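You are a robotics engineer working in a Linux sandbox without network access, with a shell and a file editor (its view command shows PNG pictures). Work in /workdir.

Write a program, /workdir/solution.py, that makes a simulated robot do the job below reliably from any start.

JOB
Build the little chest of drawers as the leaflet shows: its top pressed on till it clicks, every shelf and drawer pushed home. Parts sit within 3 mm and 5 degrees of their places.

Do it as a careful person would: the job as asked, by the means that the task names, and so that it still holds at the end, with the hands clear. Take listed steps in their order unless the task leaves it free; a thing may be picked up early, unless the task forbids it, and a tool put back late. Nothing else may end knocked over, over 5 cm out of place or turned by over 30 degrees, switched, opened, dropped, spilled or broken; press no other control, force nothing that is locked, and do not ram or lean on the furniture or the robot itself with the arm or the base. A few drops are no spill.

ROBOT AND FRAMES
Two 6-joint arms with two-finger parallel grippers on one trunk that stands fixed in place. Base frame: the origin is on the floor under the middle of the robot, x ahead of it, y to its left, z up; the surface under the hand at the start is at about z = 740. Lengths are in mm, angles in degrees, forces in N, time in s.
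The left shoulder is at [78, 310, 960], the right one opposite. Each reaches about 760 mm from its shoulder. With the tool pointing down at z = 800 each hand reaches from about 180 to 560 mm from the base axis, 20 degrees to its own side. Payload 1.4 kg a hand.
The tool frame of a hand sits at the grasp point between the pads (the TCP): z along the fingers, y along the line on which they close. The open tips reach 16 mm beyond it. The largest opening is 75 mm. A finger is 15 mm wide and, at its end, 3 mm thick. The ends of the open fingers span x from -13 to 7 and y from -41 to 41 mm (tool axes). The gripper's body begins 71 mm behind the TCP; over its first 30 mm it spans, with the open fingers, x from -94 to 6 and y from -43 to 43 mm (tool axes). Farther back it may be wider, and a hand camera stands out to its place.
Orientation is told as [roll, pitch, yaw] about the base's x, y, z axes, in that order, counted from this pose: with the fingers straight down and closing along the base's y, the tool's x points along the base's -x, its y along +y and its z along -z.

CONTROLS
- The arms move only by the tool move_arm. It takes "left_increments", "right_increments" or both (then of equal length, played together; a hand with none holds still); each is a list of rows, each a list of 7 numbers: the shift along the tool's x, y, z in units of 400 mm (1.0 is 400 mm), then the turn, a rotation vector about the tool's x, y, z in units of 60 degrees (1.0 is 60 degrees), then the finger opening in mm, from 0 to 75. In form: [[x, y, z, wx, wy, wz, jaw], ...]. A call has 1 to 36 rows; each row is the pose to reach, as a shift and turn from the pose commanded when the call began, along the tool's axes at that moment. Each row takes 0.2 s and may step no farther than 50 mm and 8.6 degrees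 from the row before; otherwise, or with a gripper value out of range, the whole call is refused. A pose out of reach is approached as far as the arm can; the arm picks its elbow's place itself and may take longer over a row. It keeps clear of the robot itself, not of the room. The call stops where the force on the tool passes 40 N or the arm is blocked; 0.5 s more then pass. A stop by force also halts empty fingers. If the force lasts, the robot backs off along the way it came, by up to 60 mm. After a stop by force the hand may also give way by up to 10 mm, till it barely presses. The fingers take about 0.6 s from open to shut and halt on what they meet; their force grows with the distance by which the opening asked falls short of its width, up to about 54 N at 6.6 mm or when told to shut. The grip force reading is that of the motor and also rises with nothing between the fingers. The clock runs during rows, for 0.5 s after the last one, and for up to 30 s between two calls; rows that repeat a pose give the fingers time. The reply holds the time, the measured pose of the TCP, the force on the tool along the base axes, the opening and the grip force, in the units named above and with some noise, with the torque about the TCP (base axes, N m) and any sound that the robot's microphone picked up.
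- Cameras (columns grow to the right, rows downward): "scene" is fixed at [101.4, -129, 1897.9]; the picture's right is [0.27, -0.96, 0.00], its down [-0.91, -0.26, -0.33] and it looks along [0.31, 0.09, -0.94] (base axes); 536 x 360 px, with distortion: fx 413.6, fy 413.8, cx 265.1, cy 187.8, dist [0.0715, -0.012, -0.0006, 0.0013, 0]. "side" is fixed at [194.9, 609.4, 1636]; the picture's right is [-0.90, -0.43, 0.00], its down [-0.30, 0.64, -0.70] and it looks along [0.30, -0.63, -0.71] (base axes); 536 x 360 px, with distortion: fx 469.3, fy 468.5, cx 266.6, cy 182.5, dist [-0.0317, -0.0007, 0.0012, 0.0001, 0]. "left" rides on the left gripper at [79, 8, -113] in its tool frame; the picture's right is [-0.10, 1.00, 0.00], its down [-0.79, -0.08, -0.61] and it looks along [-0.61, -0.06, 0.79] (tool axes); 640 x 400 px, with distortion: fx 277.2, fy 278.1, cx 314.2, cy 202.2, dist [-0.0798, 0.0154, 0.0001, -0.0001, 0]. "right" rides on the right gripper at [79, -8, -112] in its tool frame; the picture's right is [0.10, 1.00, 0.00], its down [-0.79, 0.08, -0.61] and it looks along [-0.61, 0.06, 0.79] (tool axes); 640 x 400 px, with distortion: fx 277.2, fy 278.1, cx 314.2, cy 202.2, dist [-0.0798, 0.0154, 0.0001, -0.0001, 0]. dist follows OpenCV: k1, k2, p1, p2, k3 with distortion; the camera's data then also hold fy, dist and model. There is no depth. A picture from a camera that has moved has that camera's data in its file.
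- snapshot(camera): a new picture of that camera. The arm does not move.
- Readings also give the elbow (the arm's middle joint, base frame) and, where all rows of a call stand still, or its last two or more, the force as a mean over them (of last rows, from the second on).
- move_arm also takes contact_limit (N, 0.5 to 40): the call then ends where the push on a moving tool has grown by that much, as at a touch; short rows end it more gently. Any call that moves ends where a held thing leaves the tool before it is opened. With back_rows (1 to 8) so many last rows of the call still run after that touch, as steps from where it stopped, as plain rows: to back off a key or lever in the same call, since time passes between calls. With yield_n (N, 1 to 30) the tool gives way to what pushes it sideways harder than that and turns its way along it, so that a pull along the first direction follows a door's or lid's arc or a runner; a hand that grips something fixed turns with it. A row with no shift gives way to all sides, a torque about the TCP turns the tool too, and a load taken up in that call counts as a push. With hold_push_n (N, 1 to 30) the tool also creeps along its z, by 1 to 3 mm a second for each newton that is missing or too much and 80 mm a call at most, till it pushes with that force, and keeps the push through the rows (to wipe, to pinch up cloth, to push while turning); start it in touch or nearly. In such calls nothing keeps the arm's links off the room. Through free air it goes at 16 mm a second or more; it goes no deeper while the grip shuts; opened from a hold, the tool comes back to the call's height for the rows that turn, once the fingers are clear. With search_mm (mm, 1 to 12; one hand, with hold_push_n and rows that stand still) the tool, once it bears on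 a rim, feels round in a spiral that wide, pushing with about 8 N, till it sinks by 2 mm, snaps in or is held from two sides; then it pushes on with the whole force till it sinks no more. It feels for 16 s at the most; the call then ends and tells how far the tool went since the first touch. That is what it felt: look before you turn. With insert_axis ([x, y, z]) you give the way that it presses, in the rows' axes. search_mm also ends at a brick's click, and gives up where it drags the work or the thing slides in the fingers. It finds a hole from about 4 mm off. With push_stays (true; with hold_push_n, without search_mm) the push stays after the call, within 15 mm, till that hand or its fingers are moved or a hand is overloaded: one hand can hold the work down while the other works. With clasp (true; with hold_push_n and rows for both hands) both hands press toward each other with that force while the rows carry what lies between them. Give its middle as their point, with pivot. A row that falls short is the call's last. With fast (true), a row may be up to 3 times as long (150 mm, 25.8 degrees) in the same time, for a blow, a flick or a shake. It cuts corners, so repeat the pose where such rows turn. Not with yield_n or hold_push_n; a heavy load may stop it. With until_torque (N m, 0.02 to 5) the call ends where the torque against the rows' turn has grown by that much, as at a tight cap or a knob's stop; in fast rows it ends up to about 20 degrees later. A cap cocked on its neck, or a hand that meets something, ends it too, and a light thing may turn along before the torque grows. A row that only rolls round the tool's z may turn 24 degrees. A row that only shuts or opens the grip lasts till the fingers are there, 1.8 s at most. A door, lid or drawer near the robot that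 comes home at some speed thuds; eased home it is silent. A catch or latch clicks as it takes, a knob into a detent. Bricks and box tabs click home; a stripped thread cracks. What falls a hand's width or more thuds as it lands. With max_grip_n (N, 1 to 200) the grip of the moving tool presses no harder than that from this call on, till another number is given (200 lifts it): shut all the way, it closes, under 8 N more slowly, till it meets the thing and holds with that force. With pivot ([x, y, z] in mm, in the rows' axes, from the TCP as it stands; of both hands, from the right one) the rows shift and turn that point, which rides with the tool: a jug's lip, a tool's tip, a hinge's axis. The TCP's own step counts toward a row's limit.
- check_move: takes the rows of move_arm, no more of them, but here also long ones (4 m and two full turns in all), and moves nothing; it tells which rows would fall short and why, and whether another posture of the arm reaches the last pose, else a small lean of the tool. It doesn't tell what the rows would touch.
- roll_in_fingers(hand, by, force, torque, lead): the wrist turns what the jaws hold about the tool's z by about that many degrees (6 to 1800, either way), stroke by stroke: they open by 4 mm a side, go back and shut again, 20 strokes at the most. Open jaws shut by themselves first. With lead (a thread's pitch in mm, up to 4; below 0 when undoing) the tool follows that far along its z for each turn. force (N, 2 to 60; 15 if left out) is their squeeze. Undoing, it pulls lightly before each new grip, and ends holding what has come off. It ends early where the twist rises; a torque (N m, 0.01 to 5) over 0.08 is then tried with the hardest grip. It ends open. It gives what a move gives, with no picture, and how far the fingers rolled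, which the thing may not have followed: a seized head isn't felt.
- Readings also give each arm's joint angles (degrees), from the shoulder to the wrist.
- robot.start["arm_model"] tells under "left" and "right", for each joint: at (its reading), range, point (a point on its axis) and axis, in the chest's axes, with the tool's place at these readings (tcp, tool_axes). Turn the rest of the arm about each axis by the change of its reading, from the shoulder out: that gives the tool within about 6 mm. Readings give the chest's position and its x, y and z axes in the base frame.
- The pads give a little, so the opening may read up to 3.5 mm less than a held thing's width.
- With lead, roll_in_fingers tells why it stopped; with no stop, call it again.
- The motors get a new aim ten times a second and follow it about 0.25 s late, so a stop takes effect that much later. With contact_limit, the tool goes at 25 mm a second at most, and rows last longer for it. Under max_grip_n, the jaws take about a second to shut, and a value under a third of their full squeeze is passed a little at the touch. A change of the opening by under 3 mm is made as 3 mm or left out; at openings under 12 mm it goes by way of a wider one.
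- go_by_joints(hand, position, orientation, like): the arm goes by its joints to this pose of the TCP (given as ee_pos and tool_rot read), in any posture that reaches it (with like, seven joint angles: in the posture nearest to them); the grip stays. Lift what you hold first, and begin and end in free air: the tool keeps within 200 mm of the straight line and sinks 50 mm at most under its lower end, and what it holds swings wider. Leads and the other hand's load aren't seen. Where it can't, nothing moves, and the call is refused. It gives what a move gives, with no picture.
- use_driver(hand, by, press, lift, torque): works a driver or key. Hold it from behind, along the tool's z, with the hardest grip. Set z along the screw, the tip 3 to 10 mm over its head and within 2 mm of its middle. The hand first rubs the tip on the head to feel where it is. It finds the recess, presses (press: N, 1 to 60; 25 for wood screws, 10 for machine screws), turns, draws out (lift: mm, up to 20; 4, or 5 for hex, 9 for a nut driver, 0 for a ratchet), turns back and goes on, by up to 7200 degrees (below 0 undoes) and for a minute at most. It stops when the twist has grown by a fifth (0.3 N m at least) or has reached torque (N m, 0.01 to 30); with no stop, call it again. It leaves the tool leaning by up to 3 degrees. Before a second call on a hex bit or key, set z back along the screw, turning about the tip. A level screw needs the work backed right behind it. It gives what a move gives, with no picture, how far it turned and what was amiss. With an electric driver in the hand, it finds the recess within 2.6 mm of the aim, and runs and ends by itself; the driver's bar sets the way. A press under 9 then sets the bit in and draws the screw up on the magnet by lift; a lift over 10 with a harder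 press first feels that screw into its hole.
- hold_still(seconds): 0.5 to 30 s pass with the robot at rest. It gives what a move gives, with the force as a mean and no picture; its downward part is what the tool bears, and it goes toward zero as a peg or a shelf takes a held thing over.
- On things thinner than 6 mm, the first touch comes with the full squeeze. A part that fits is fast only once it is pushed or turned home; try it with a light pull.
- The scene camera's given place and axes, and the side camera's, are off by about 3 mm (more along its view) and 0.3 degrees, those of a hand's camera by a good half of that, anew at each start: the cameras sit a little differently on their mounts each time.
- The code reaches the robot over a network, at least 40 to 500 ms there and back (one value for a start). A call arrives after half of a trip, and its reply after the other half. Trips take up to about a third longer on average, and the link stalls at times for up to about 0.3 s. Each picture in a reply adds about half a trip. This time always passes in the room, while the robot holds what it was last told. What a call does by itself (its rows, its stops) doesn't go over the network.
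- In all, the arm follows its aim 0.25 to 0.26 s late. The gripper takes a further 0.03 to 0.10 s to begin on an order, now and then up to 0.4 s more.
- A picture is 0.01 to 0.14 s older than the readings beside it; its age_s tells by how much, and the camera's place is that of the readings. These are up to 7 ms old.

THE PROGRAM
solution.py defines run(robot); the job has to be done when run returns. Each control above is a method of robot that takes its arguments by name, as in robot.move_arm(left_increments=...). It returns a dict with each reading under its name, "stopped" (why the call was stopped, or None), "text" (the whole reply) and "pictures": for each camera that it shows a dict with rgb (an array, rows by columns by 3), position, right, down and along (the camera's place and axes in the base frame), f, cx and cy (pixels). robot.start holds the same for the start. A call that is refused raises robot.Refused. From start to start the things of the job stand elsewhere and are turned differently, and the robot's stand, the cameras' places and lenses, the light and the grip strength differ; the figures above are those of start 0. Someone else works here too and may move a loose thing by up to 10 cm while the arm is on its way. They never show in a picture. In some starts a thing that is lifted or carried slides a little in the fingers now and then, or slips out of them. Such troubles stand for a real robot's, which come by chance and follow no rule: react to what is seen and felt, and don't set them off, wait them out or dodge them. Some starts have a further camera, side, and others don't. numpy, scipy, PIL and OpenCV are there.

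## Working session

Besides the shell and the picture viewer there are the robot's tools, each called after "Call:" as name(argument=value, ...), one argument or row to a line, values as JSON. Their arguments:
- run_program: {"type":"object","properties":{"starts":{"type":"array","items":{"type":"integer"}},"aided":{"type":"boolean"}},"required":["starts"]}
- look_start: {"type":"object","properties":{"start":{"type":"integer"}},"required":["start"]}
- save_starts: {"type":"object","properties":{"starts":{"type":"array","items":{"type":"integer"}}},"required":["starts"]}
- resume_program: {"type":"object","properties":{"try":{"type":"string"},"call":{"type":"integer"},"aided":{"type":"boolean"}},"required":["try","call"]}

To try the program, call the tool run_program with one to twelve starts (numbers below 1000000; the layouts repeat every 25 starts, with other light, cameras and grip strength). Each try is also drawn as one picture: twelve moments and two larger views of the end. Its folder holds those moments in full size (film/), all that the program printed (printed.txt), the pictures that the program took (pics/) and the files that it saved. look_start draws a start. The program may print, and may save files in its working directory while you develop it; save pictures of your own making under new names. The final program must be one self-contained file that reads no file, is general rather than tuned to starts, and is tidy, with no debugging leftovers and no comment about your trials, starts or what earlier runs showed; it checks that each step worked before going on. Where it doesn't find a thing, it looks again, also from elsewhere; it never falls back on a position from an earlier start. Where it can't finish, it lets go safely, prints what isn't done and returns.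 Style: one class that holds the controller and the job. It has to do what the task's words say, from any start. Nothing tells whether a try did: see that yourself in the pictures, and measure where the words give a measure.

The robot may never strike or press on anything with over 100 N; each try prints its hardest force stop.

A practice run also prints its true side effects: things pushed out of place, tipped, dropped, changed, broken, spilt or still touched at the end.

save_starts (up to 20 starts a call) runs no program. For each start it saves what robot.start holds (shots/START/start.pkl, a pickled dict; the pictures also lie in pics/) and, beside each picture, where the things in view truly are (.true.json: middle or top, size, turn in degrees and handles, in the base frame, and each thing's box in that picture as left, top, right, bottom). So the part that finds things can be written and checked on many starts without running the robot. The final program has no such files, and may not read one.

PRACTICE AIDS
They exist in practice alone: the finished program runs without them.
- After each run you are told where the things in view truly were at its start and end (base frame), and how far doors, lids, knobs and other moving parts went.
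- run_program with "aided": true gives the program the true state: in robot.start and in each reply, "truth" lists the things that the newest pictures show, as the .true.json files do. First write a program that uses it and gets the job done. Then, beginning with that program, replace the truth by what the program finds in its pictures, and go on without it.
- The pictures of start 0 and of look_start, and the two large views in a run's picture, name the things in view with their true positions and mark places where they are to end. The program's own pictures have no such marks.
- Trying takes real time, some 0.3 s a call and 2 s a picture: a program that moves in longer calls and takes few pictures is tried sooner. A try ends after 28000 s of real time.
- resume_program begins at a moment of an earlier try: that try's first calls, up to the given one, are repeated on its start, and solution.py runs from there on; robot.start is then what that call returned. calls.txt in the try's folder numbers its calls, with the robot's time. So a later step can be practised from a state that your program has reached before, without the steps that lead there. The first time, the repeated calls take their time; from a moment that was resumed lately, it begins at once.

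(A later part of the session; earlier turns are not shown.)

```bash
cd /workdir && sed -n 305,352p s/a_geometry.py; cat s/c_arms.py
```

```text
def entry(way, standoff, tips, goal, within, fits, sway, stops, wiggle=None):
    """How a part goes into its seat, all in the seat's frame.

    The stops are poses with the rows to each. The part is looked over at a standoff from the first stop,
    and then its first tip is lined up at that stop to within so many mm.
    The part has entered once all tips lie where the goal puts them, but for the mm of fits. A part with a
    wiggle is then fed on as far as the hand has room. Sway and wiggle hold x, y, z and yaw.
    """
    return SimpleNamespace(way=np.array(way, float), standoff=standoff, tips=tips, goal=goal, within=within, fits=fits,
                           sway=sway, stops=stops, wiggle=wiggle)


def back_stop(x, y, z, roll):
    return about((0, 63.5, 0), x, y, z, roll=roll)


def upright_stop(x, z, pitch):
    return about((30, 0, -20), x, 0, z, pitch=pitch)


def shelf_stop(x, y, yaw):
    return about((58, 30, 3), x, y, yaw=yaw)


def drawer_entry(before, at_edge, after, pitch):
    """The heights lay the drawer against the plinth, the shelf under it or the top."""
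    stops = [(-137, -4, before, 1, 1), (-122, -4, before, 1, 5), (-119, -4, at_edge, 1, 4), (-108.5, -4, at_edge, 1, 7),
             (-107, 3, after, 1, 9), (-104, 2.5, after, .4, 7), (-98, 0, 0, 0, 4)]
    return entry((1, 0, 0), (-22, 0, 15), [(57, 0, 0)], at(-98), (3, 1.5, 1.5), (8, 3, 3), (0, 1, 1, 0),
                 [(about((57, 26, 0), x, y, z, yaw=-8 * tilt, pitch=pitch * tilt), rows) for x, y, z, tilt, rows in stops],
                 (0, 0, 0, 0))


# The arms are too soft to hit a slot blindly. So one corner leads, is laid against a wall, and the rest follows.
UPRIGHT_ENTRY = entry((0, 0, -1), (0, 0, 70), [(30, 0, -20), (-30, 0, -20)], at(z=6), (4, 1.3, 2.5), (2.5, 2.5, 11.8),
                      (0, 1.8, 0, .8),
                      [(upright_stop(-12, 24, 5), 1), (upright_stop(-12, 20, 5), 3), (upright_stop(-12, 14.5, 5), 9),
                       (upright_stop(0, 13, 4), 8), (upright_stop(0, 11, 0), 6), (at(-3, 0, 6), 5)])
TOP_ENTRY = entry((0, 0, -1), (0, 0, 22), [(0, 0, 0)], at(), (1.5, 1.5, 3), (2.5, 2.5, 7), (1.5, 1.5, 0, 0),
                  [(at(z=18), 1), (at(z=13), 3), (at(0, -2, 6), 14), (at(0, -3, -3), 5)])
BACK_ENTRY = entry((0, 0, -1), (0, 0, 22), [(0, 63, 0), (0, -63, 0)], at(-1, 0, 105), (1.2, 2, 3), (5, 4, 12), (2.5, 0, 0, 0),
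                   [(back_stop(2.5, -9, 135, -10), 1), (back_stop(2.5, -9, 115, -10), 8), (back_stop(-1.5, -9, 115, -10), 4),
                    (back_stop(-1, -1.5, 115, -10), 12), (back_stop(-1, 2, 113, -5), 8), (at(-.5, 1.5, 111), 6),
                    (at(-.5, -1.5, 109), 10), (at(-1, 0, 105), 6)], (2, 0, 0, 1.2))
SHELF_ENTRY = entry((1, 0, 0), (-22, 0, 10), [(58, 0, 3)], at(-99), (3, 1.5, 1.5), (8, 2.5, 2.5), (0, 0, 2.5, 0),
                    [(shelf_stop(-122, -8, -10), 1), (shelf_stop(-109, -8, -10), 5), (shelf_stop(-108.5, 3, -10), 14),
                     (shelf_stop(-106, 3, -5), 6), (at(-103, 1.5), 8), (at(-99), 3)], (0, 0, 0, 0))
# ---------------------------------------------------------------- kinematics

JOINTS = [0, 1, 3, 4, 5, 6]  # the readings that belong to real joints
BASE, OFFSET, SAG, LASH, SLACK, MOUNT = (slice(a, b) for a, b in
                                         ((0, 5), (5, 11), (11, 17), (17, 23), (23, 29), (29, 35)))
SLACK_SPREAD = np.array([.12, .08, .08, .1, .1, .1]) * DEG
ERROR_SPREAD = np.r_[7, 7, 4, np.array([1, 1, 1, 1.5, 1.5, 2, 2, 2, 0, .05, .1, .4, .8, 0, .2, .04, .04, .04, .1, .1]) * DEG,
                     SLACK_SPREAD, 1.8, 1.8, 1.8, np.full(3, .2 * DEG)]
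STIFFNESS = np.array([80, 80, 80, 10, 10, 10]) * 1000.  # N mm per radian
FRICTION = np.array([.28, .8, .75, .6, .5, .38]) * DEG  # how far each joint trails its command
TREMORS = FRICTION * list(product([1], *[(1, -1)] * 5))  # swings that free all joints


def forward(arm, joints):
    """Tool pose, and a point and the direction of each joint's axis. Takes stacks of joint angles too."""
    angles = (joints - arm.zero)[..., None, None]
    steps = np.eye(4) + np.sin(angles) * arm.screws + (1 - np.cos(angles)) * (arm.screws @ arm.screws)
    frames = [steps[..., 0, :, :]]
    for i in range(1, 6):
        frames.append(frames[-1] @ steps[..., i, :, :])
    lines = np.stack(frames, -3) @ arm.lines
    return frames[-1] @ arm.rest, lines[..., :3, 0], lines[..., :3, 1]


def inverse(arm, goals, seed, rounds=12):
    """Joint angles for a stack of tool poses, and by how many mm each is missed."""
    joints = np.array(np.broadcast_to(seed, (len(goals), 6)))
    for _ in range(rounds):
        tools, points, axes = forward(arm, joints)
        turn = rotvec(goals[:, :3, :3] @ tools[:, :3, :3].transpose(0, 2, 1))
        error = np.c_[goals[:, :3, 3] - tools[:, :3, 3], 200 * turn]
        miss = np.linalg.norm(error, axis=1)
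        if miss.max() < .01:
            break
        effect = np.concatenate([np.cross(axes, tools[:, None, :3, 3] - points), 200 * axes], -1)
        step = np.linalg.solve(effect @ effect.transpose(0, 2, 1) + 30 * np.eye(6), effect @ error[..., None])[..., 0]
        step *= np.minimum(1, .5 / (np.abs(step).max(1, keepdims=True) + 1e-9))
        joints = np.clip(joints + step, *arm.limits)
    return joints, miss


def load_middle(arm):
    return apply(arm.load.local, (arm.load.shape.low + arm.load.shape.high) / 2)


def gravity_torques(arm, joints):
    """Roughly the torque in N m that the arm's weight puts on each joint."""
    tool, points, axes = forward(arm, joints)
    weights = ((points[2], 8, 2), (points[3], 7, 3), (points[4], 4, 4), (apply(tool, (-44, 0, -110)), 9, 6))
    if arm.load:
        weights += ((apply(tool, load_middle(arm)), WEIGHTS[arm.load.kind], 6),)
    return sum((np.cross(place - points, (0, 0, -newtons / 1000)) * axes).sum(1) * (np.arange(6) < carriers)
               for place, newtons, carriers in weights)


def bend(arm, joints, force, point):
    """By how much the soft joints must be led ahead for a point of the tool to exert a force."""
    tool, points, axes = forward(arm, joints)
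    return np.cross(axes, apply(tool, point) - points) @ force / STIFFNESS


def base_error(arm):
    shoulder = pose(place=arm.lines[0, :3, 0])
    return shoulder @ twisted(np.r_[arm.errors[BASE], 0]) @ inv(shoulder)


def joint_errors(arm, joints):
    errors = arm.errors
    return errors[OFFSET] + errors[SAG] * gravity_torques(arm, joints) + errors[LASH] * arm.backlash + errors[SLACK]


def body_gap(arm, joints):
    """For each row of joint angles, how far the hand, its camera and the wrist stay off the robot's stand and shoulder."""
    tools, points, _ = forward(arm, joints)
    eye, rim = tools[:, :3, :3] @ EYE + tools[:, :3, 3], HAND_RIM @ tools[:, :3, :3].transpose(0, 2, 1) + tools[:, None, :3, 3]
    gaps = [(places - STAND.high)[..., ::2].max(-1).min(1) - radius
            for places, radius in ((eye[:, None], 25), (rim, 8), (points[:, 3:5], 50))]
    return np.min([*gaps, np.maximum(np.linalg.norm(eye[:, :2] - arm.lines[0, :2, 0], axis=1) - 105, eye[:, 2] - 1060)], 0)


def read_pose(reply, hand):
    roll, pitch, yaw = reply[hand + "_tool_rot"]
    return tool_at(*reply[hand + "_ee_pos"], yaw, -pitch, roll)


class ChestBuilder:
    """The controller and the job."""

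    def __init__(self, robot):
        self.robot = robot
        self.random = np.random.default_rng(0)
        self.covariance = np.zeros((0, 0))
        self.heard, self.mishaps = "", 0
        self.left, self.right = self.arms = [self.make_arm(hand) for hand in HANDS]
        self.scene = SimpleNamespace(parent=None, local=camera_pose(robot.start["pictures"]["scene"]),
                                     block=self.add_state([3, 3, 5, *[.3 * DEG] * 3]))
        self.things = []
        self.board = self.add_thing("board", "brown")
        self.plinth, self.top = self.add_thing("plinth"), self.add_thing("top")
        self.uprights = [self.add_thing(kind) for kind in UPRIGHTS]
        self.back = self.add_thing("back", None)
        self.shelves = [self.add_thing("shelf") for _ in range(4)]
        self.drawers = [self.add_thing("drawer", colour) for colour in ("blue", "yellow", "red") for _ in range(2)]

    # ------------------------------------------------------------ arms

    def make_arm(self, hand):
        start = self.robot.start
        model = start["arm_model"][hand]
        chest = np.array(start["chest position"]).round()
        points, axes = np.array(model["point"])[JOINTS] + chest, unit(np.array(model["axis"])[JOINTS])
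        screws = np.zeros((6, 4, 4))
        screws[:, :3, :3], screws[:, :3, 3] = [skew(axis) for axis in axes], np.cross(points, axes)
        u, _, vt = np.linalg.svd(np.array(model["tool_axes"]).T)
        zero, tool = np.array(model["at"])[JOINTS] * DEG, read_pose(start, hand)
        return SimpleNamespace(
            hand=hand, side=1 if hand == "left" else -1, zero=zero, screws=screws,
            lines=np.stack([np.c_[points, np.ones(6)], np.c_[axes, np.zeros(6)]], -1),
            rest=pose(u @ vt, model["tcp"] + chest), limits=np.array(model["range"])[JOINTS].T * DEG,
            mount=inv(tool) @ camera_pose(start["pictures"][hand]), joints=zero.copy(), command=zero.copy(),
            commanded=tool, in_step=False, lead=np.zeros(6), bias=np.zeros(6), backlash=np.zeros(6), tremor=TREMORS[12],
            errors=np.zeros(len(ERROR_SPREAD)), block=self.add_state(ERROR_SPREAD),
            haven=None, focus=np.zeros(3), jaw=75., gap=start[hand + "_finger_gap"],
            load=None, grip=None, opening=75., width=0.)

    def tool(self, arm, joints=None):
        """The true pose of the tool, as well as it is known."""
        joints = arm.joints if joints is None else joints
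        return base_error(arm) @ forward(arm, joints + joint_errors(arm, joints))[0]

    def solve(self, arm, goals):
        """The joint readings at which the tool truly takes these poses, and the misses."""
        goals = inv(base_error(arm)) @ np.array(goals)
        outward = goals[:, :2, 3] - arm.lines[0, :2, 0]
        seeds = np.tile(np.array([0, 10, 100, 40, 90, 0]) * DEG, (len(goals), 1))
        seeds[:, 0] = -np.arctan2(outward[:, 1], outward[:, 0])
        joints, miss = inverse(arm, goals, seeds, 25)
        return joints - joint_errors(arm, joints[len(joints) // 2]), miss

    def reach_margin(self, arm, goals):
        """Degrees by which each pose stays off the joints' limits, a straight elbow, the robot's body and the parts."""
        joints, miss = self.solve(arm, goals)
        margins = np.minimum(joints - arm.limits[0], arm.limits[1] - joints) / DEG
        margins[:, 2] = np.minimum(margins[:, 2], (joints[:, 2] / DEG - 26) / 2)
        gaps = np.minimum(body_gap(arm, joints), self.wrist_gap(arm, joints))
        return np.where(miss < 1, np.minimum(margins.min(1), gaps / 2), -10 - miss)

    def sense(self, arm, reading, rough_joints):
        """Takes in a tool pose as read. The more the arm has moved, the less is known of its slack."""
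        joints = inverse(arm, reading[None], rough_joints)[0][0]
        step = joints - arm.joints
        arm.joints, arm.backlash = joints, np.clip(arm.backlash + step / (.18 * DEG), -1, 1)
        travel = np.abs(step).max() / DEG
        keep = np.exp(-travel / 25)
        slack = np.arange(arm.block.start, arm.block.stop)[SLACK]
        arm.errors[SLACK] *= keep
        self.covariance[slack] *= keep
        self.covariance[:, slack] *= keep
        self.covariance[slack, slack] += (1 - keep ** 2 + .08 * np.clip(travel - .1, 0, 1)) * SLACK_SPREAD ** 2

    def take(self, arm, reply):
        self.sense(arm, read_pose(reply, arm.hand), np.array(reply[arm.hand + "_joint angles"])[JOINTS] * DEG)
        for each in self.arms:
            each.gap = reply[each.hand + "_finger_gap"]

    def send(self, arm, commands):
        """Plays joint commands as rows of tool poses."""
        poses, last = [], arm.commanded
        for goal in forward(arm, np.array(commands))[0]:
            distance, angle = apart(last, goal)
            count = int(max(distance / 46, angle / 7.5)) + 1
            poses += [between(last, goal, k / count) for k in range(1, count + 1)]
            last = goal
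        for first in range(0, len(poses), 36):
            steps = [inv(arm.commanded) @ goal for goal in poses[first:first + 36]]
            rows = [np.r_[s[:3, 3] / 400, rotvec(s[:3, :3]) / DEG / 60, arm.jaw].tolist() for s in steps]
            reply = self.robot.move_arm(**{arm.hand + "_increments": rows})
            arm.commanded = poses[first:first + 36][-1]
            self.take(arm, reply)
            self.heard += "".join(line for line in reply["text"].splitlines() if line.startswith("heard"))
            short = "out of reach" in reply["text"]
            halted = reply["stopped"] or (short and apart(arm.commanded, read_pose(reply, arm.hand))[0] > 15)
            for reset in self.arms if reply["stopped"] else [arm] * short:
                reset.command, reset.commanded, reset.in_step = reset.joints.copy(), forward(reset, reset.joints)[0], False
            for each in self.arms:
                gone = each.gap < 1.2 or (each is arm and "left the tool" in str(reply["stopped"]))
                if each.load and (gone or abs(each.gap - each.width) > 2.5):
                    self.lose(each)
            if halted:
                raise RuntimeError(f"the {arm.hand} arm was stopped")
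            if short:
                return
        arm.command = np.array(commands[-1])

    def lose(self, arm):
        """A thing has left its grip. It may have fallen, or be caught in the fingers in some other way."""
        thing, slid = arm.load, arm.gap > 1.2 and abs(arm.gap - arm.width) < 1.5
        if slid and thing.kind not in FACE_HEIGHT:
            raise RuntimeError(f"the {thing.kind} has slid in the fingers")
        arm.width = arm.gap
        thing.known, thing.fallen = False, True
        if arm.gap < 1.2:
            arm.load = None
            self.put(thing, None, self.place(thing), 0, 0)
        raise RuntimeError(f"the {thing.kind} slipped")

    def get_in_step(self, arm):
        """Rows are relative, so after a stop the commanded pose is set anew, once the hand is in free air."""
        if arm.in_step or self.clearance(self.moving_points(arm), self.tool(arm)[None])[0] < 20:
            return
        goal = forward(arm, arm.joints)[0]
        angles = Rotation.from_matrix(goal[:3, :3] @ np.diag([-1, 1, -1])).as_euler("xyz", degrees=True)
        command = arm.joints.copy()
        try:
            reply = self.robot.go_by_joints(hand=arm.hand, position=goal[:3, 3].tolist(), orientation=angles.tolist(),
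                                            like=np.insert(command / DEG, 2, 0).tolist())
        except self.robot.Refused:
            return
        arm.command, arm.commanded, arm.in_step, arm.bias = command, goal, not reply["stopped"], np.zeros(6)
        self.take(arm, reply)

    def follow(self, arm, path, tremor=None, push=None):
        """Leads the joints along a path, ahead of what friction and the load hold back.

        A tremor (a size for each row) keeps the joints from sticking. A push (a force for each row)
        is exerted at the point that the hand works with.
        """
        last, commands = arm.joints, []
        for row, joints in enumerate(path):
            if tremor is None:
                arm.lead = np.clip(arm.lead + 8 * (joints - last), -FRICTION, FRICTION)
            else:
                arm.lead = arm.tremor * tremor[row] * (-1) ** (len(path) - row)
            commands.append(joints + arm.bias + arm.lead)
            if arm.load:
                commands[-1] += bend(arm, joints, (0, 0, WEIGHTS[arm.load.kind]), load_middle(arm))
            if push is not None:
                commands[-1] += bend(arm, joints, push[row], arm.focus)
            last = joints
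        self.send(arm, commands)
        if tremor is not None and max(tremor) > 0:
            arm.backlash = np.zeros(6)

    def work_with(self, arm, point, way=np.zeros(3)):
        """Sets the point of the tool that works, and picks the tremor that moves it least, or mainly along a way."""
        tool, points, axes = forward(arm, arm.joints)
        swings = TREMORS @ np.cross(axes, apply(tool, point) - points)
        arm.focus, arm.tremor = point, TREMORS[np.linalg.norm(swings - .7 * np.outer(swings @ way, way), axis=1).argmin()]

    def joint_path(self, arm, tools):
        joints, miss = inverse(arm, inv(base_error(arm)) @ np.array(tools), arm.joints, 25)
        if miss[-1] > 8:
            raise RuntimeError(f"a pose is out of the {arm.hand} arm's reach")
        return [q - joint_errors(arm, q) for q in joints]

    def move(self, arm, *goals, step=35):
        """Moves the tool in straight lines through true poses, easing in and out."""
        corners = [self.tool(arm), *goals]
        lengths = [max(distance / step, angle / 6) + 1e-6 for distance, angle in map(apart, corners, corners[1:])]
        tools = []
        for start, end, length in zip(corners, goals, lengths):
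            tools += [between(start, end, share) for share in eased(int(1.25 * length) + 1)]
        self.follow(arm, self.joint_path(arm, tools + tools[-1:]))

    def settle(self, arm, goal, within, tries):
        """In free air, goes to a pose with a fading tremor till the working point is within so many mm of its aim."""
        for _ in range(tries):
            start = self.tool(arm)
            count = int(max(apart(start, goal)) / 8) + 1
            path = self.joint_path(arm, [between(start, goal, min(k / count, 1)) for k in range(1, count + 11)])
            self.follow(arm, path, np.r_[np.full(count, 1.5), np.linspace(2.1, .7, 9), 0])
            tool = self.tool(arm)
            if apart(tool, goal)[0] > 18:
                raise RuntimeError(f"something holds the {arm.hand} arm up")
            arm.bias = np.clip(arm.bias + .6 * (path[-1] - arm.joints), -1.2 * DEG, 1.2 * DEG)
            if np.hypot(np.linalg.norm(apply(tool, arm.focus) - apply(goal, arm.focus)), apart(tool, goal)[1]) < within:
                break

    def set_jaw(self, arm, jaw, rows=4):
        arm.jaw = float(jaw)
        self.send(arm, [arm.command] * rows)
```

```bash
cd /workdir && cat s/d_seeing.py
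```

```text
    # ------------------------------------------------------------ the filter

    def add_state(self, spread):
        first = len(self.covariance)
        self.covariance = np.pad(self.covariance, (0, len(spread)))
        self.covariance[first:, first:] = np.diag(np.square(spread))
        return slice(first, first + len(spread))

    def add_thing(self, kind, colour="wood"):
        thing = SimpleNamespace(kind=kind, colour=colour, shape=SHAPES[kind], parent=None, local=np.eye(4),
                                block=self.add_state(np.zeros(6)), known=False, firm=False, guided=False, fallen=False,
                                shown=0, support=0, knob=0)
        self.things.append(thing)
        return thing

    def place(self, node):
        """The pose of a thing, a tool or the fixed camera in the base frame."""
        if node is None:
            return np.eye(4)
        return self.tool(node) if hasattr(node, "hand") else self.place(node.parent) @ node.local

    def sensitivity(self, node):
        """How the filter's states move a thing or tool, as a twist in the base frame."""
        result = np.zeros((6, len(self.covariance)))
        if hasattr(node, "hand"):
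            _, points, axes = forward(node, node.joints + joint_errors(node, node.joints))
            turns = adjoint(base_error(node)) @ np.c_[np.cross(points, axes), axes].T
            result[:, node.block] = np.c_[adjoint(pose(place=node.lines[0, :3, 0]))[:, :5], turns,
                                          turns * gravity_torques(node, node.joints), turns * node.backlash, turns,
                                          np.zeros((6, 6))]
        elif node is not None:
            result[:, node.block] = adjoint(self.place(node))
            result += self.sensitivity(node.parent)
        return result

    def camera(self, name):
        """The true pose of a camera and its sensitivity."""
        if name == "scene":
            return self.place(self.scene), self.sensitivity(self.scene)
        arm = self.arms[HANDS.index(name)]
        frame, effect = self.tool(arm) @ arm.mount @ twisted(arm.errors[MOUNT]), self.sensitivity(arm)
        effect[:, arm.block][:, MOUNT] = adjoint(frame)
        return frame, effect

    def shift(self, change):
        for arm in self.arms:
            arm.errors = arm.errors + change[arm.block]
        for node in (self.scene, *self.things):
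            node.local = node.local @ twisted(change[node.block])

    def belief(self):
        return ([arm.errors.copy() for arm in self.arms], [node.local for node in (self.scene, *self.things)],
                self.covariance.copy(), [(thing.shown, thing.support) for thing in self.things])

    def restore(self, belief):
        for arm, errors in zip(self.arms, belief[0]):
            arm.errors = errors.copy()
        for node, local in zip((self.scene, *self.things), belief[1]):
            node.local = local
        self.covariance = belief[2].copy()
        for thing, marks in zip(self.things, belief[3]):
            thing.shown, thing.support = marks

    def loosen(self, thing, shift, turn, axes=np.eye(4)):
        """Allows that a thing has moved by about so many mm and degrees, along axes given in its own frame."""
        spread = adjoint(axes) * np.r_[np.ones(3) * shift, np.ones(3) * turn * DEG]
        self.covariance[thing.block, thing.block] += spread @ spread.T

    def let_move(self, thing, shift, turn):
        """A held thing may slide in the plane of the pads, any other one on its support."""
        if holder(thing):
            self.loosen(thing, shift * np.array([1, .1, 1]), turn * np.array([.2, 1, .2]), inv(thing.local))
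        else:
            self.loosen(thing, shift * np.array([1, 1, .05]), turn * np.array([.05, .05, 1]),
                        pose(self.place(thing)[:3, :3].T))

    def put(self, thing, parent, local, shift, turn):
        thing.parent, thing.local, thing.known, thing.guided = parent, local, not thing.fallen, False
        self.covariance[thing.block] = self.covariance[:, thing.block] = 0
        self.loosen(thing, shift, turn)

    def doubt(self, frame, effect):
        """The spread in mm of points around a frame."""
        local = adjoint(inv(frame)) @ effect * np.array([1, 1, 1, 60, 60, 60])[:, None]
        return np.sqrt(np.trace(local @ self.covariance @ local.T))

    # ------------------------------------------------------------ seeing

    def tracked(self):
        return [thing for thing in self.things if thing.known and getattr(thing.parent, "known", True)]

    def solids(self, view, without=None):
        """Shape, pose and margin of all that can hide something."""
        found = [(thing.shape, self.place(thing), -.03) for thing in self.tracked() if thing is not without]
        found.append((STAND, np.eye(4), 3))
        for arm in self.arms:
            tool = self.tool(arm)
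            found += [(HAND_BODY, tool, 2), *[(FINGER, tool @ frame, 1.5) for frame in finger_frames(arm.gap)]]
            if view.name != arm.hand:
                found += [(LINK, at(*centre), 0) for centre in self.arm_balls(arm, arm.joints)[:6]]
        return found

    def unhidden(self, eye, points, solids):
        rays, clear = points.reshape(-1, 3) - eye, np.ones(points[..., 0].size, bool)
        ends = 1 - .3 / np.linalg.norm(rays, axis=1)
        for shape, frame, margin in solids:
            clear[clear] = first_hit(shape, apply(inv(frame), eye), rays[clear] @ frame[:3, :3], margin) > ends[clear]
        return clear.reshape(points.shape[:-1])

    def stretches(self, view, group):
        """Short visible stretches of the things' edges, and how the states move them across the picture."""
        camera, camera_effect = self.camera(view.name)
        edges = np.vstack([apply(inv(camera) @ self.place(thing), thing.shape.edges) for thing in group])
        owners = np.repeat(np.arange(len(group)), [len(thing.shape.edges) for thing in group])
        length = np.minimum(np.linalg.norm(np.diff(pixels(view, edges), axis=1)[:, 0], axis=1) / 9, 50)
        counts = np.where(length > .4, np.maximum(length.round(), 1), 0).astype(int)
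        edge = np.repeat(np.arange(len(edges)), counts)
        rank = np.arange(len(edge)) - np.repeat(np.cumsum(counts) - counts, counts)
        share = (rank[:, None] + (.12, .88)) / counts[edge, None]
        depth = np.maximum(edges[edge, :, 2], 40)
        share = (share * depth[:, :1] / (share * depth[:, :1] + (1 - share) * depth[:, 1:]))[..., None]
        ends = edges[edge, :1] * (1 - share) + edges[edge, 1:] * share
        seen = in_picture(view, ends).all(1)
        seen[seen] = self.unhidden(camera[:3, 3], apply(camera, ends[seen]), self.solids(view)).all(1)
        edge, ends = edge[seen], ends[seen]
        uv, middle = pixels(view, ends), ends.mean(1)
        normal = unit(uv[:, 1] - uv[:, 0]) @ [[0, 1], [-1, 0]]
        nudged = pixels(view, middle[:, None] + .05 * camera[:3, :3]) - pixels(view, middle)[:, None]
        slope = (nudged * normal[:, None]).sum(2) / .05
        rows = np.c_[slope, np.cross(apply(camera, middle), slope)]
        effect = np.zeros((len(edge), len(self.covariance)))
        variance = (.35 ** 2 + .2 ** 2 * (slope ** 2).sum(1)) * np.maximum(np.bincount(edge)[edge] / 3, 1)
        for number, thing in enumerate(group):
            mine = owners[edge] == number
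            effect[mine] = rows[mine] @ (self.sensitivity(thing) - camera_effect)
            if getattr(thing.parent, "hand", None) == view.name:
                variance[mine] *= 3  # the same view again and again
        return SimpleNamespace(uv=uv, owner=owners[edge], effect=effect, variance=variance)

    def update(self, view, group):
        """Fits a group of things to a picture. Gives the share of edges that fit, or None if too few show."""
        factor = root(self.covariance)
        total, spread = np.zeros(len(factor)), 1.3
        seen = self.stretches(view, group)
        while len(seen.uv) >= 10:
            effect = seen.effect @ factor
            wander = spread * np.percentile(np.linalg.norm(effect, axis=1), 80)
            if wander < 1.2:
                break
            squares, ways = np.linalg.eigh(effect.T @ effect / len(effect))
            ways = ways.T[-int(np.clip((spread ** 2 * squares > .25).sum(), 1, 7)):]
            contrast = edge_profiles(view, seen.uv, int(min(3 * wander + 3, 50)))
            step = best_shift(contrast, effect @ ways.T, spread, np.clip(wander / 5, .5, 3), self.random) @ ways
            self.shift(factor @ step)
            total, spread = total + step, spread * .3
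            seen = self.stretches(view, group)
        for reach in (3, 2):
            if reach == 2:
                seen = self.stretches(view, group)
            if len(seen.uv) < 10:
                return None
            effect, step = seen.effect @ factor, np.zeros(len(factor))
            offsets, trust = nearest_peaks(edge_profiles(view, seen.uv, reach), reach)
            for scale in (.5, .35, .3, .3):
                weights = trust / (1 + ((offsets - effect @ step) / (scale * reach)) ** 2) ** 2 / seen.variance
                information = np.eye(len(factor)) + effect.T @ (effect * weights[:, None])
                step = np.linalg.solve(information, effect.T @ (weights * offsets) - total)
            self.shift(factor @ step)
            total = total + step
        self.covariance = factor @ np.linalg.solve(information, factor.T)
        fits = trust * np.exp(-(offsets - effect @ step) ** 2)
        for number, thing in enumerate(group):
            mine = seen.owner == number
            thing.shown, thing.support = mine.sum(), fits[mine].sum() / max(mine.sum(), 1)
        return fits.mean()

    def fit(self, view, group, enough=.35, tries=2):
        """Keeps the best of a few updates if enough edges bear it out. Either way each thing is marked with its support."""
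        for thing in group:
            thing.shown = thing.support = 0
        before, results = self.belief(), []
        for _ in range(tries):
            self.restore(before)
            support = self.update(view, group)
            if support is not None:
                results.append((support, self.belief()))
            if support is None or support > enough + .2:
                break
        support, after = max(results, key=lambda result: result[0], default=(0, before))
        self.restore(after if support > enough else (*before[:3], after[3]))
        return support > enough

    def snapshot(self, name):
        view = make_view(name, self.robot.snapshot(camera=name)["pictures"][name])
        if name in HANDS:
            arm = self.arms[HANDS.index(name)]
            self.sense(arm, view.given @ inv(arm.mount), arm.joints)
        return view

    def family(self, thing):
        return [thing] + [other for other in self.things if other.parent is thing and other.known]

    def look(self, arm):
        """Takes a picture and fits first the things that are known best, then the others one by one."""
        view, known = self.snapshot(arm.hand), self.tracked()
        for thing in self.things:
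            thing.shown = thing.support = 0
        limit = max(1.5, self.doubt(*self.camera(arm.hand)))
        for thing in known:
            if holder(thing):
                self.let_move(thing, .2, .25)
            elif thing is not self.board:
                self.loosen(thing, .04, .03)
            thing.firm = self.doubt(self.place(thing), self.sensitivity(thing) - self.sensitivity(thing.parent)) < limit
        firm = [thing for thing in known if thing.firm and getattr(thing.parent, "firm", True)]
        view.trusted = self.fit(view, firm, tries=2 + 2 * (limit > 8)) or limit < 4
        if view.trusted:
            self.check_board(view)
            for thing in known:
                if not thing.firm:
                    self.fit(view, [thing] + [child for child in self.family(thing) if child.firm and child is not thing])
            for thing in known:
                if thing is not self.board and not hasattr(thing.parent, "kind") and not thing.guided:
                    self.check(view, thing)
                if thing.kind == "drawer" and thing.known and thing.parent is not self.plinth and not thing.guided:
                    self.find_opening(view, thing)
                    self.find_knob(view, thing)
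        return view

    def colours(self, view, thing, points):
        """The colours at the visible ones of these points of a thing."""
        camera = self.camera(view.name)[0]
        points = apply(self.place(thing), points)
        local = apply(inv(camera), points)
        seen = in_picture(view, local) & self.unhidden(camera[:3, 3], points, self.solids(view))
        return sample(view.rgb, pixels(view, local[None]))[0, seen]

    def agreement(self, thing):
        """How many stretches of edge the last fit showed of a thing and its parts, and the share that fitted."""
        shown = sum(member.shown for member in self.family(thing))
        return shown, sum(member.shown * member.support for member in self.family(thing)) / max(shown, 1)

    def check_board(self, view):
        """The other poses count from the board's, so it is moved only if it fits clearly better elsewhere."""
        shown, support = self.agreement(self.board)
        if shown > 100 and support < .45:
            before = self.belief()
            self.let_move(self.board, 5, .4)
            if not self.fit(view, self.family(self.board), support + .1, 3):
                self.restore(before)

    def check(self, view, thing):
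        """Follows a thing that fits badly: first near its old place, then farther off, then tilted or slid in the fingers."""
        shown, support = self.agreement(thing)
        camera, frame = self.camera(view.name)[0], self.place(thing)
        if holder(thing):
            across = abs(unit(frame[:3, 3] - camera[:3, 3]) @ self.tool(thing.parent)[:3, 1])
            in_sight = thing.kind in FACE_HEIGHT or across > .4
        else:
            in_sight = shown > 60 if len(self.family(thing)) > 1 else from_above(camera, frame[:3, 3])
        if shown <= 20 or support >= .5 or not in_sight or any(other.fallen for other in self.things):
            return
        before, results = self.belief(), []
        doubtful = support < .4 if holder(thing) else thing.kind == "drawer" and shown > 50
        for scale, anyhow in ((1, False), (3, False), (1, True))[:2 + doubtful]:
            if anyhow and holder(thing):
                thing.local = inv(self.tool(thing.parent)) @ self.slid_pose(thing, view)
            elif anyhow:
                self.loosen(thing, 2, 8)
            self.let_move(thing, 3 * scale, 2.5 * scale)
            if self.fit(view, self.family(thing), max(support + .15, .5 if holder(thing) else .55 if anyhow else .42), 3):
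                results.append((np.prod(self.agreement(thing)), self.belief()))
            self.restore(before)
            if results and (support >= .4 or not holder(thing)):
                break
        fitting, belief = max(results, key=lambda result: result[0], default=(0, before))
        if fitting > (1.2 * shown * support + 5) * bool(holder(thing)):
            self.restore(belief)
        elif support < .25 and not holder(thing):
            thing.known = False
            self.search(view, thing)

    def find_opening(self, view, drawer):
        """An overturned drawer fits by its outline either way, so its frame is turned over if clearly more edges then fit."""
        if drawer.shown > 40 and not drawer.parent and drawer.local[2, 2] < .7:
            before, needed = self.belief(), drawer.shown * (drawer.support - .3) + 6
            self.put(drawer, None, drawer.local @ about(middle("drawer"), roll=180), 1, 1)
            if not self.fit(view, [drawer], .5) or drawer.shown * (drawer.support - .3) < needed:
                self.restore(before)

    def find_knob(self, view, drawer):
        """Weighs at which end of a drawer the knob's outline shows, and turns the drawer's frame to suit."""
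        camera, frame = self.camera(view.name)[0], self.place(drawer)
        solids = self.solids(view, drawer) + [(DRAWER_BOX, frame, 0)]
        for sign in (1, -1) * int(drawer.shown > 25 and drawer.support > .4):
            points = apply(frame, KNOB * (sign, 1, 1))
            local = apply(inv(camera), points)
            if in_picture(view, local).all():
                uv = pixels(view, local)
                hull = ConvexHull(uv).vertices
                ring = np.c_[hull, np.roll(hull, -1)]
                ring = ring[self.unhidden(camera[:3, 3], points[ring], solids).all(1)]
                if len(ring) >= 7:
                    drawer.knob += sign * outline_evidence(view, uv[ring], np.ptp(uv, axis=0).max())
        if drawer.knob < 0:
            self.put(drawer, drawer.parent, drawer.local @ at(yaw=180), (1, 1, .5), 1)
        drawer.knob = min(abs(drawer.knob), 3)

    def candidates(self, view, kind, colour, centre, span, level, yaws, step=2.):
        """Likely poses of a part that stands on this level, found in a plan view of its upper face."""
        camera = self.camera(view.name)[0]
        xs, ys = (np.arange(c - s, c + s, step) for c, s in zip(centre, span))
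        grid = np.stack(np.meshgrid(xs, ys, [level + FACE_HEIGHT[kind]], indexing="ij"), -1)[:, :, 0]
        local = apply(inv(camera), grid)
        solids = [] if kind == "board" else self.solids(view)
        clear = self.unhidden(camera[:3, 3], grid[::3, ::3] - (0, 0, 1), solids).repeat(3, 0).repeat(3, 1)
        valid = in_picture(view, local) & clear[:len(xs), :len(ys)] & from_above(camera, grid, .45)
        uv = pixels(view, local)
        tensor = cv2.GaussianBlur(edge_tensor(sample(view.channels, uv)), None, .8)
        maps = (np.dstack([tensor, colour_match(sample(view.rgb, uv), colour)]) * valid[..., None]).astype(np.float32)
        scores = []
        for yaw in yaws:
            template, (high, wide) = face_template(kind, yaw, step)
            padded = np.pad(maps, ((high, high), (wide, wide), (0, 0)))
            scores.append(cv2.matchTemplate(padded, template, cv2.TM_CCORR))
        scores, found = np.array(scores), []
        for _ in range(5):
            k, i, j = np.unravel_index(scores.argmax(), scores.shape)
            found.append((scores[k, i, j], at(xs[i], ys[j], level, yaws[k])))
            scores[:, max(i - 5, 0):i + 6, max(j - 5, 0):j + 6] = -1
        return found

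    def guesses(self, view, thing):
        """Level poses that a lost thing may have: near its last place or, if new or told by its colour, anywhere."""
        last = thing.local
        if thing is self.plinth and len(self.family(thing)) > 1:
            shifts = sorted(product(range(-100, 101, 25), repeat=2), key=np.linalg.norm)[:57]
            marked = self.top if self.top.parent is thing else thing
            seat = np.eye(4) if marked is thing else marked.local
            found = self.candidates(view, marked.kind, marked.colour, last[:2, 3], (200, 200),
                                    BOARD_TOP + seat[2, 3], heading(last) + np.arange(-88, 90, 4))
            return [(frame @ inv(seat), 3) for _, frame in found] + [(last @ at(*shift), 9) for shift in shifts]
        if thing.kind not in FACE_HEIGHT:
            return [(last, 3), (last, 8)]
        regions = [(last[:2, 3], (200, 200), last[2, 3])] * seen_before(thing)
        if thing.kind == "drawer" or not regions:
            regions.append((self.board.local[:2, 3], (260, 540), BOARD_TOP + RAIL_HEIGHT * (thing.kind == "shelf")))
        found = [guess for region in regions
                 for guess in self.candidates(view, thing.kind, thing.colour, *region, np.arange(-90, 90, 4))]
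        return [(last, 2)] * seen_before(thing) + [
            (frame, 2.5) for score, frame in found if score > .5 and not self.overlaps(thing, frame)
            and self.clearance(SKINS[thing.kind], frame[None], self.things, 9)[0] > 0]

    def search(self, view, thing):
        """Looks for a lost thing that stands level, or for a drawer also tilted."""
        if thing.fallen:
            return False
        before, results = self.belief(), []
        for frame, spread in self.guesses(view, thing):
            self.put(thing, None, frame, .3, .2)
            self.let_move(thing, spread, min(spread, 6))
            fitted = self.fit(view, self.family(thing), .5 if thing.kind == "drawer" and view.name in HANDS else .42)
            if not fitted and thing.kind == "drawer" and thing.support > .25:
                self.loosen(thing, 2, 8)
                fitted = self.fit(view, [thing], .58, 3)
            if fitted and self.handle_agrees(view, thing):
                shown, support = self.agreement(thing)
                if shown > 15 * min(len(self.family(thing)), 4):
                    results.append((support, self.belief()))
            thing.known = False
            self.restore(before)
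        if results:
            self.restore(max(results, key=lambda result: result[0])[1])
            thing.known, thing.knob = True, 0
            self.loosen(thing, 1, 1)
            self.let_move(thing, 2, 2)
            if thing.kind == "drawer":
                self.find_knob(view, thing)
        return thing.known

    def handle_agrees(self, view, thing):
        """The top and the plinth look alike but for the top's dark handle."""
        if thing.kind not in HANDLE_SPOTS or len(self.family(thing)) > 1:
            return True
        height = FACE_HEIGHT[thing.kind]
        handle = self.colours(view, thing, HANDLE_SPOTS[thing.kind])
        face = self.colours(view, thing, box(-55, 55, -45, 45, height, height))
        return min(len(handle), len(face)) > 3 and (handle[:, 1].mean() < .85 * face[:, 1].mean()) == (thing is self.top)

    def overlaps(self, thing, frame):
        points = apply(frame, self.random.uniform(thing.shape.low, thing.shape.high, (60, 3)))
        for other in self.things:
            if other.known and other is not thing and other is not self.board and other.parent is not thing:
                local = apply(inv(self.place(other)), points)
                if ((local > other.shape.low) & (local < other.shape.high)).all(1).mean() > .15:
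                    return True
        return False

    def search_all(self, view):
        missed = set()
        for thing in self.things:
            if not (thing.known or thing.fallen or (thing.kind, thing.colour) in missed or self.search(view, thing)):
                missed.add((thing.kind, thing.colour))

    def with_clues(self, view, thing):
        """Adds to a view its edges and a thing's colour where the other things don't explain them, and their depth."""
        view.camera = camera = self.camera(view.name)[0]
        grid = np.stack(np.meshgrid(*[np.arange(.5, size, 2) for size in view.size]), -1)
        flat = cv2.undistortPoints(((grid - view.centre) / view.focal).reshape(-1, 1, 2), np.eye(3), view.dist)
        rays = np.c_[flat[:, 0], np.ones(len(flat))] @ camera[:3, :3].T
        depths = np.array([np.full(len(rays), 5000.)] + [
            first_hit(shape, apply(inv(frame), camera[:3, 3]), rays @ frame[:3, :3], margin)
            for shape, frame, margin in self.solids(view, thing)])
        surfaces = 2 * depths.argmin(0) + (camera[2, 3] + depths.min(0) * rays[:, 2] > BOARD_TOP + 5)
        depth, surfaces = (image.reshape(grid.shape[:2]).repeat(2, 0).repeat(2, 1) for image in (depths.min(0), surfaces))
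        colour = colour_match(view.rgb, thing.colour) if thing.colour else np.zeros(depth.shape)
        alike = np.isin(surfaces, [surface for surface in np.unique(surfaces) if (colour[surfaces == surface] > 0).mean() > .6])
        colour[(cv2.dilate((alike | (surfaces < 2)).astype(np.uint8), np.ones((5, 5))) > 0) & (colour > 0)] = 0
        ends = self.stretches(view, [other for other in self.tracked() if other is not thing]).uv
        fresh = np.ones(depth.shape, np.uint8)
        cv2.polylines(fresh, (ends + .2 * (ends - ends[:, ::-1])).round().astype(np.int32), False, 0, 3)
        view.clues = np.dstack([edge_tensor(view.channels) * fresh[..., None], colour, depth]).astype(np.float32)
        return view

    def climb(self, kind, views, frames, vary):
        """The pose that the views bear out best. Guesses at a part's middle climb side by side; the worst drop out."""
        broods = frames[:, None]
        for blur, kept in zip(np.geomspace(7, .7, 16), np.geomspace(len(frames) / 60, 4, 16).astype(int)):
            scores = sum(evidence(kind, broods.reshape(-1, 4, 4), view, blur) for view in views).reshape(broods.shape[:2])
            best = broods[np.arange(len(broods)), scores.argmax(1)][np.argsort(-scores.max(1))[:kept]]
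            broods = vary(best.repeat(min(len(frames) // 4 // kept, 200), 0), blur).reshape(kept, -1, 4, 4)
            broods[:, 0] = best
        return best[0] @ at(*-middle(kind))

    def slid_pose(self, thing, view):
        """Where a view shows a held thing that may have slid and swung between the pads."""
        pads, centre = self.tool(thing.parent) @ at(z=8), at(*middle(thing.kind))
        start = self.place(thing) @ centre

        def vary(frames, size):
            moved = pads @ jostled(inv(pads) @ frames, (1.2 * size, 0, 1.2 * size), (0, size, 0), self.random)
            slides = np.linalg.norm(np.linalg.solve(moved, pads[:, 3]) - inv(start) @ pads[:, 3], axis=1)
            return np.where(slides[:, None, None] < 65, moved, frames)

        swung = pads @ jostled(np.array([np.eye(4)] * 6000), (20, 0, 20), (0, 45, 0), self.random)
        frames = vary(swung @ inv(pads) @ start, 5)
        gripped = np.linalg.solve(frames @ inv(centre), pads[:, 3])[:, :3]
        beyond = np.maximum(thing.shape.low - gripped, gripped - thing.shape.high).max(1)
        return self.climb(thing.kind, [self.with_clues(view, thing)], frames[np.argsort(beyond)[:3000]], vary)

    def fallen_pose(self, thing, views, centre):
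        """Where the views show a thing that lies anyhow on the others, around a centre."""
        above = np.r_[centre, 1e5]
        rays = np.c_[np.array(list(product(range(-300, 301, 3), repeat=2))), np.full(201 ** 2, BOARD_TOP - 9 - 1e5)]
        shares = np.min([first_hit(other.shape, apply(inv(self.place(other)), above), rays @ self.place(other)[:3, :3], -1)
                         for other in self.tracked()], 0, initial=1)
        ground = (1e5 + shares * rays[:, 2] + 1).reshape(201, 201)

        def vary(frames, size):
            frames = jostled(frames, 1.2 * size, 1.5 * min(size, 15), self.random)
            frames[::5] = frames[::5] @ FLIPS[self.random.integers(4, size=len(frames[::5]))]
            if size > 1.6:
                points = (SKINS[thing.kind] - middle(thing.kind)) @ frames[:, :3, :3].transpose(0, 2, 1)
                cells = np.clip((points[..., :2] + frames[:, None, :2, 3] - centre) / 3 + 100.5, 0, 200).astype(int)
                frames[:, 2, 3] = (ground[cells[..., 0], cells[..., 1]] - points[..., 2]).max(1)
            return frames

        frames = np.array([at(*centre, yaw=yaw) for yaw in range(0, 360, 3)] * 100)
        frames = frames @ RESTS[self.random.choice(6, len(frames), p=(.35, .15, .15, .15, .1, .1))]
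        frames[::4] = pose(thing.local[:3, :3], np.r_[centre, 0])
        return self.climb(thing.kind, views, vary(frames, 50), vary)

    def find_board(self):
        """Finds the parts board and what lies on it in the fixed camera's picture."""
        view = self.snapshot("scene")
        self.covariance[self.scene.block, self.scene.block] *= 1e-4
        before, results = self.belief(), []
        kit = [self.board, *self.uprights, self.back]
        for _, frame in self.candidates(view, "board", "brown", (450, -150), (400, 750), BOARD_TOP,
                                        np.arange(-15, 16, 1.5), 4.):
            self.restore(before)
            self.put(self.board, None, frame, (6, 6, 0), (0, 0, 1))
            for thing in kit[1:]:
                self.put(thing, self.board, RACK_SLOTS[thing.kind], 0, 0)
            self.fit(view, kit, 0)
            results.append((self.board.support, self.belief()))
        support, belief = max(results, key=lambda result: result[0])
        self.restore(belief)
        if support < .3:
            raise RuntimeError("the parts board was not found")
        self.put(self.board, None, self.board.local, 0, 0)
        self.loosen(self.scene, 1, .1)
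        for thing in self.uprights:
            self.loosen(thing, .3, .3)
        self.loosen(self.back, (.5, 1.5, .5), (.5, 3, .5))
        self.search_all(view)
```

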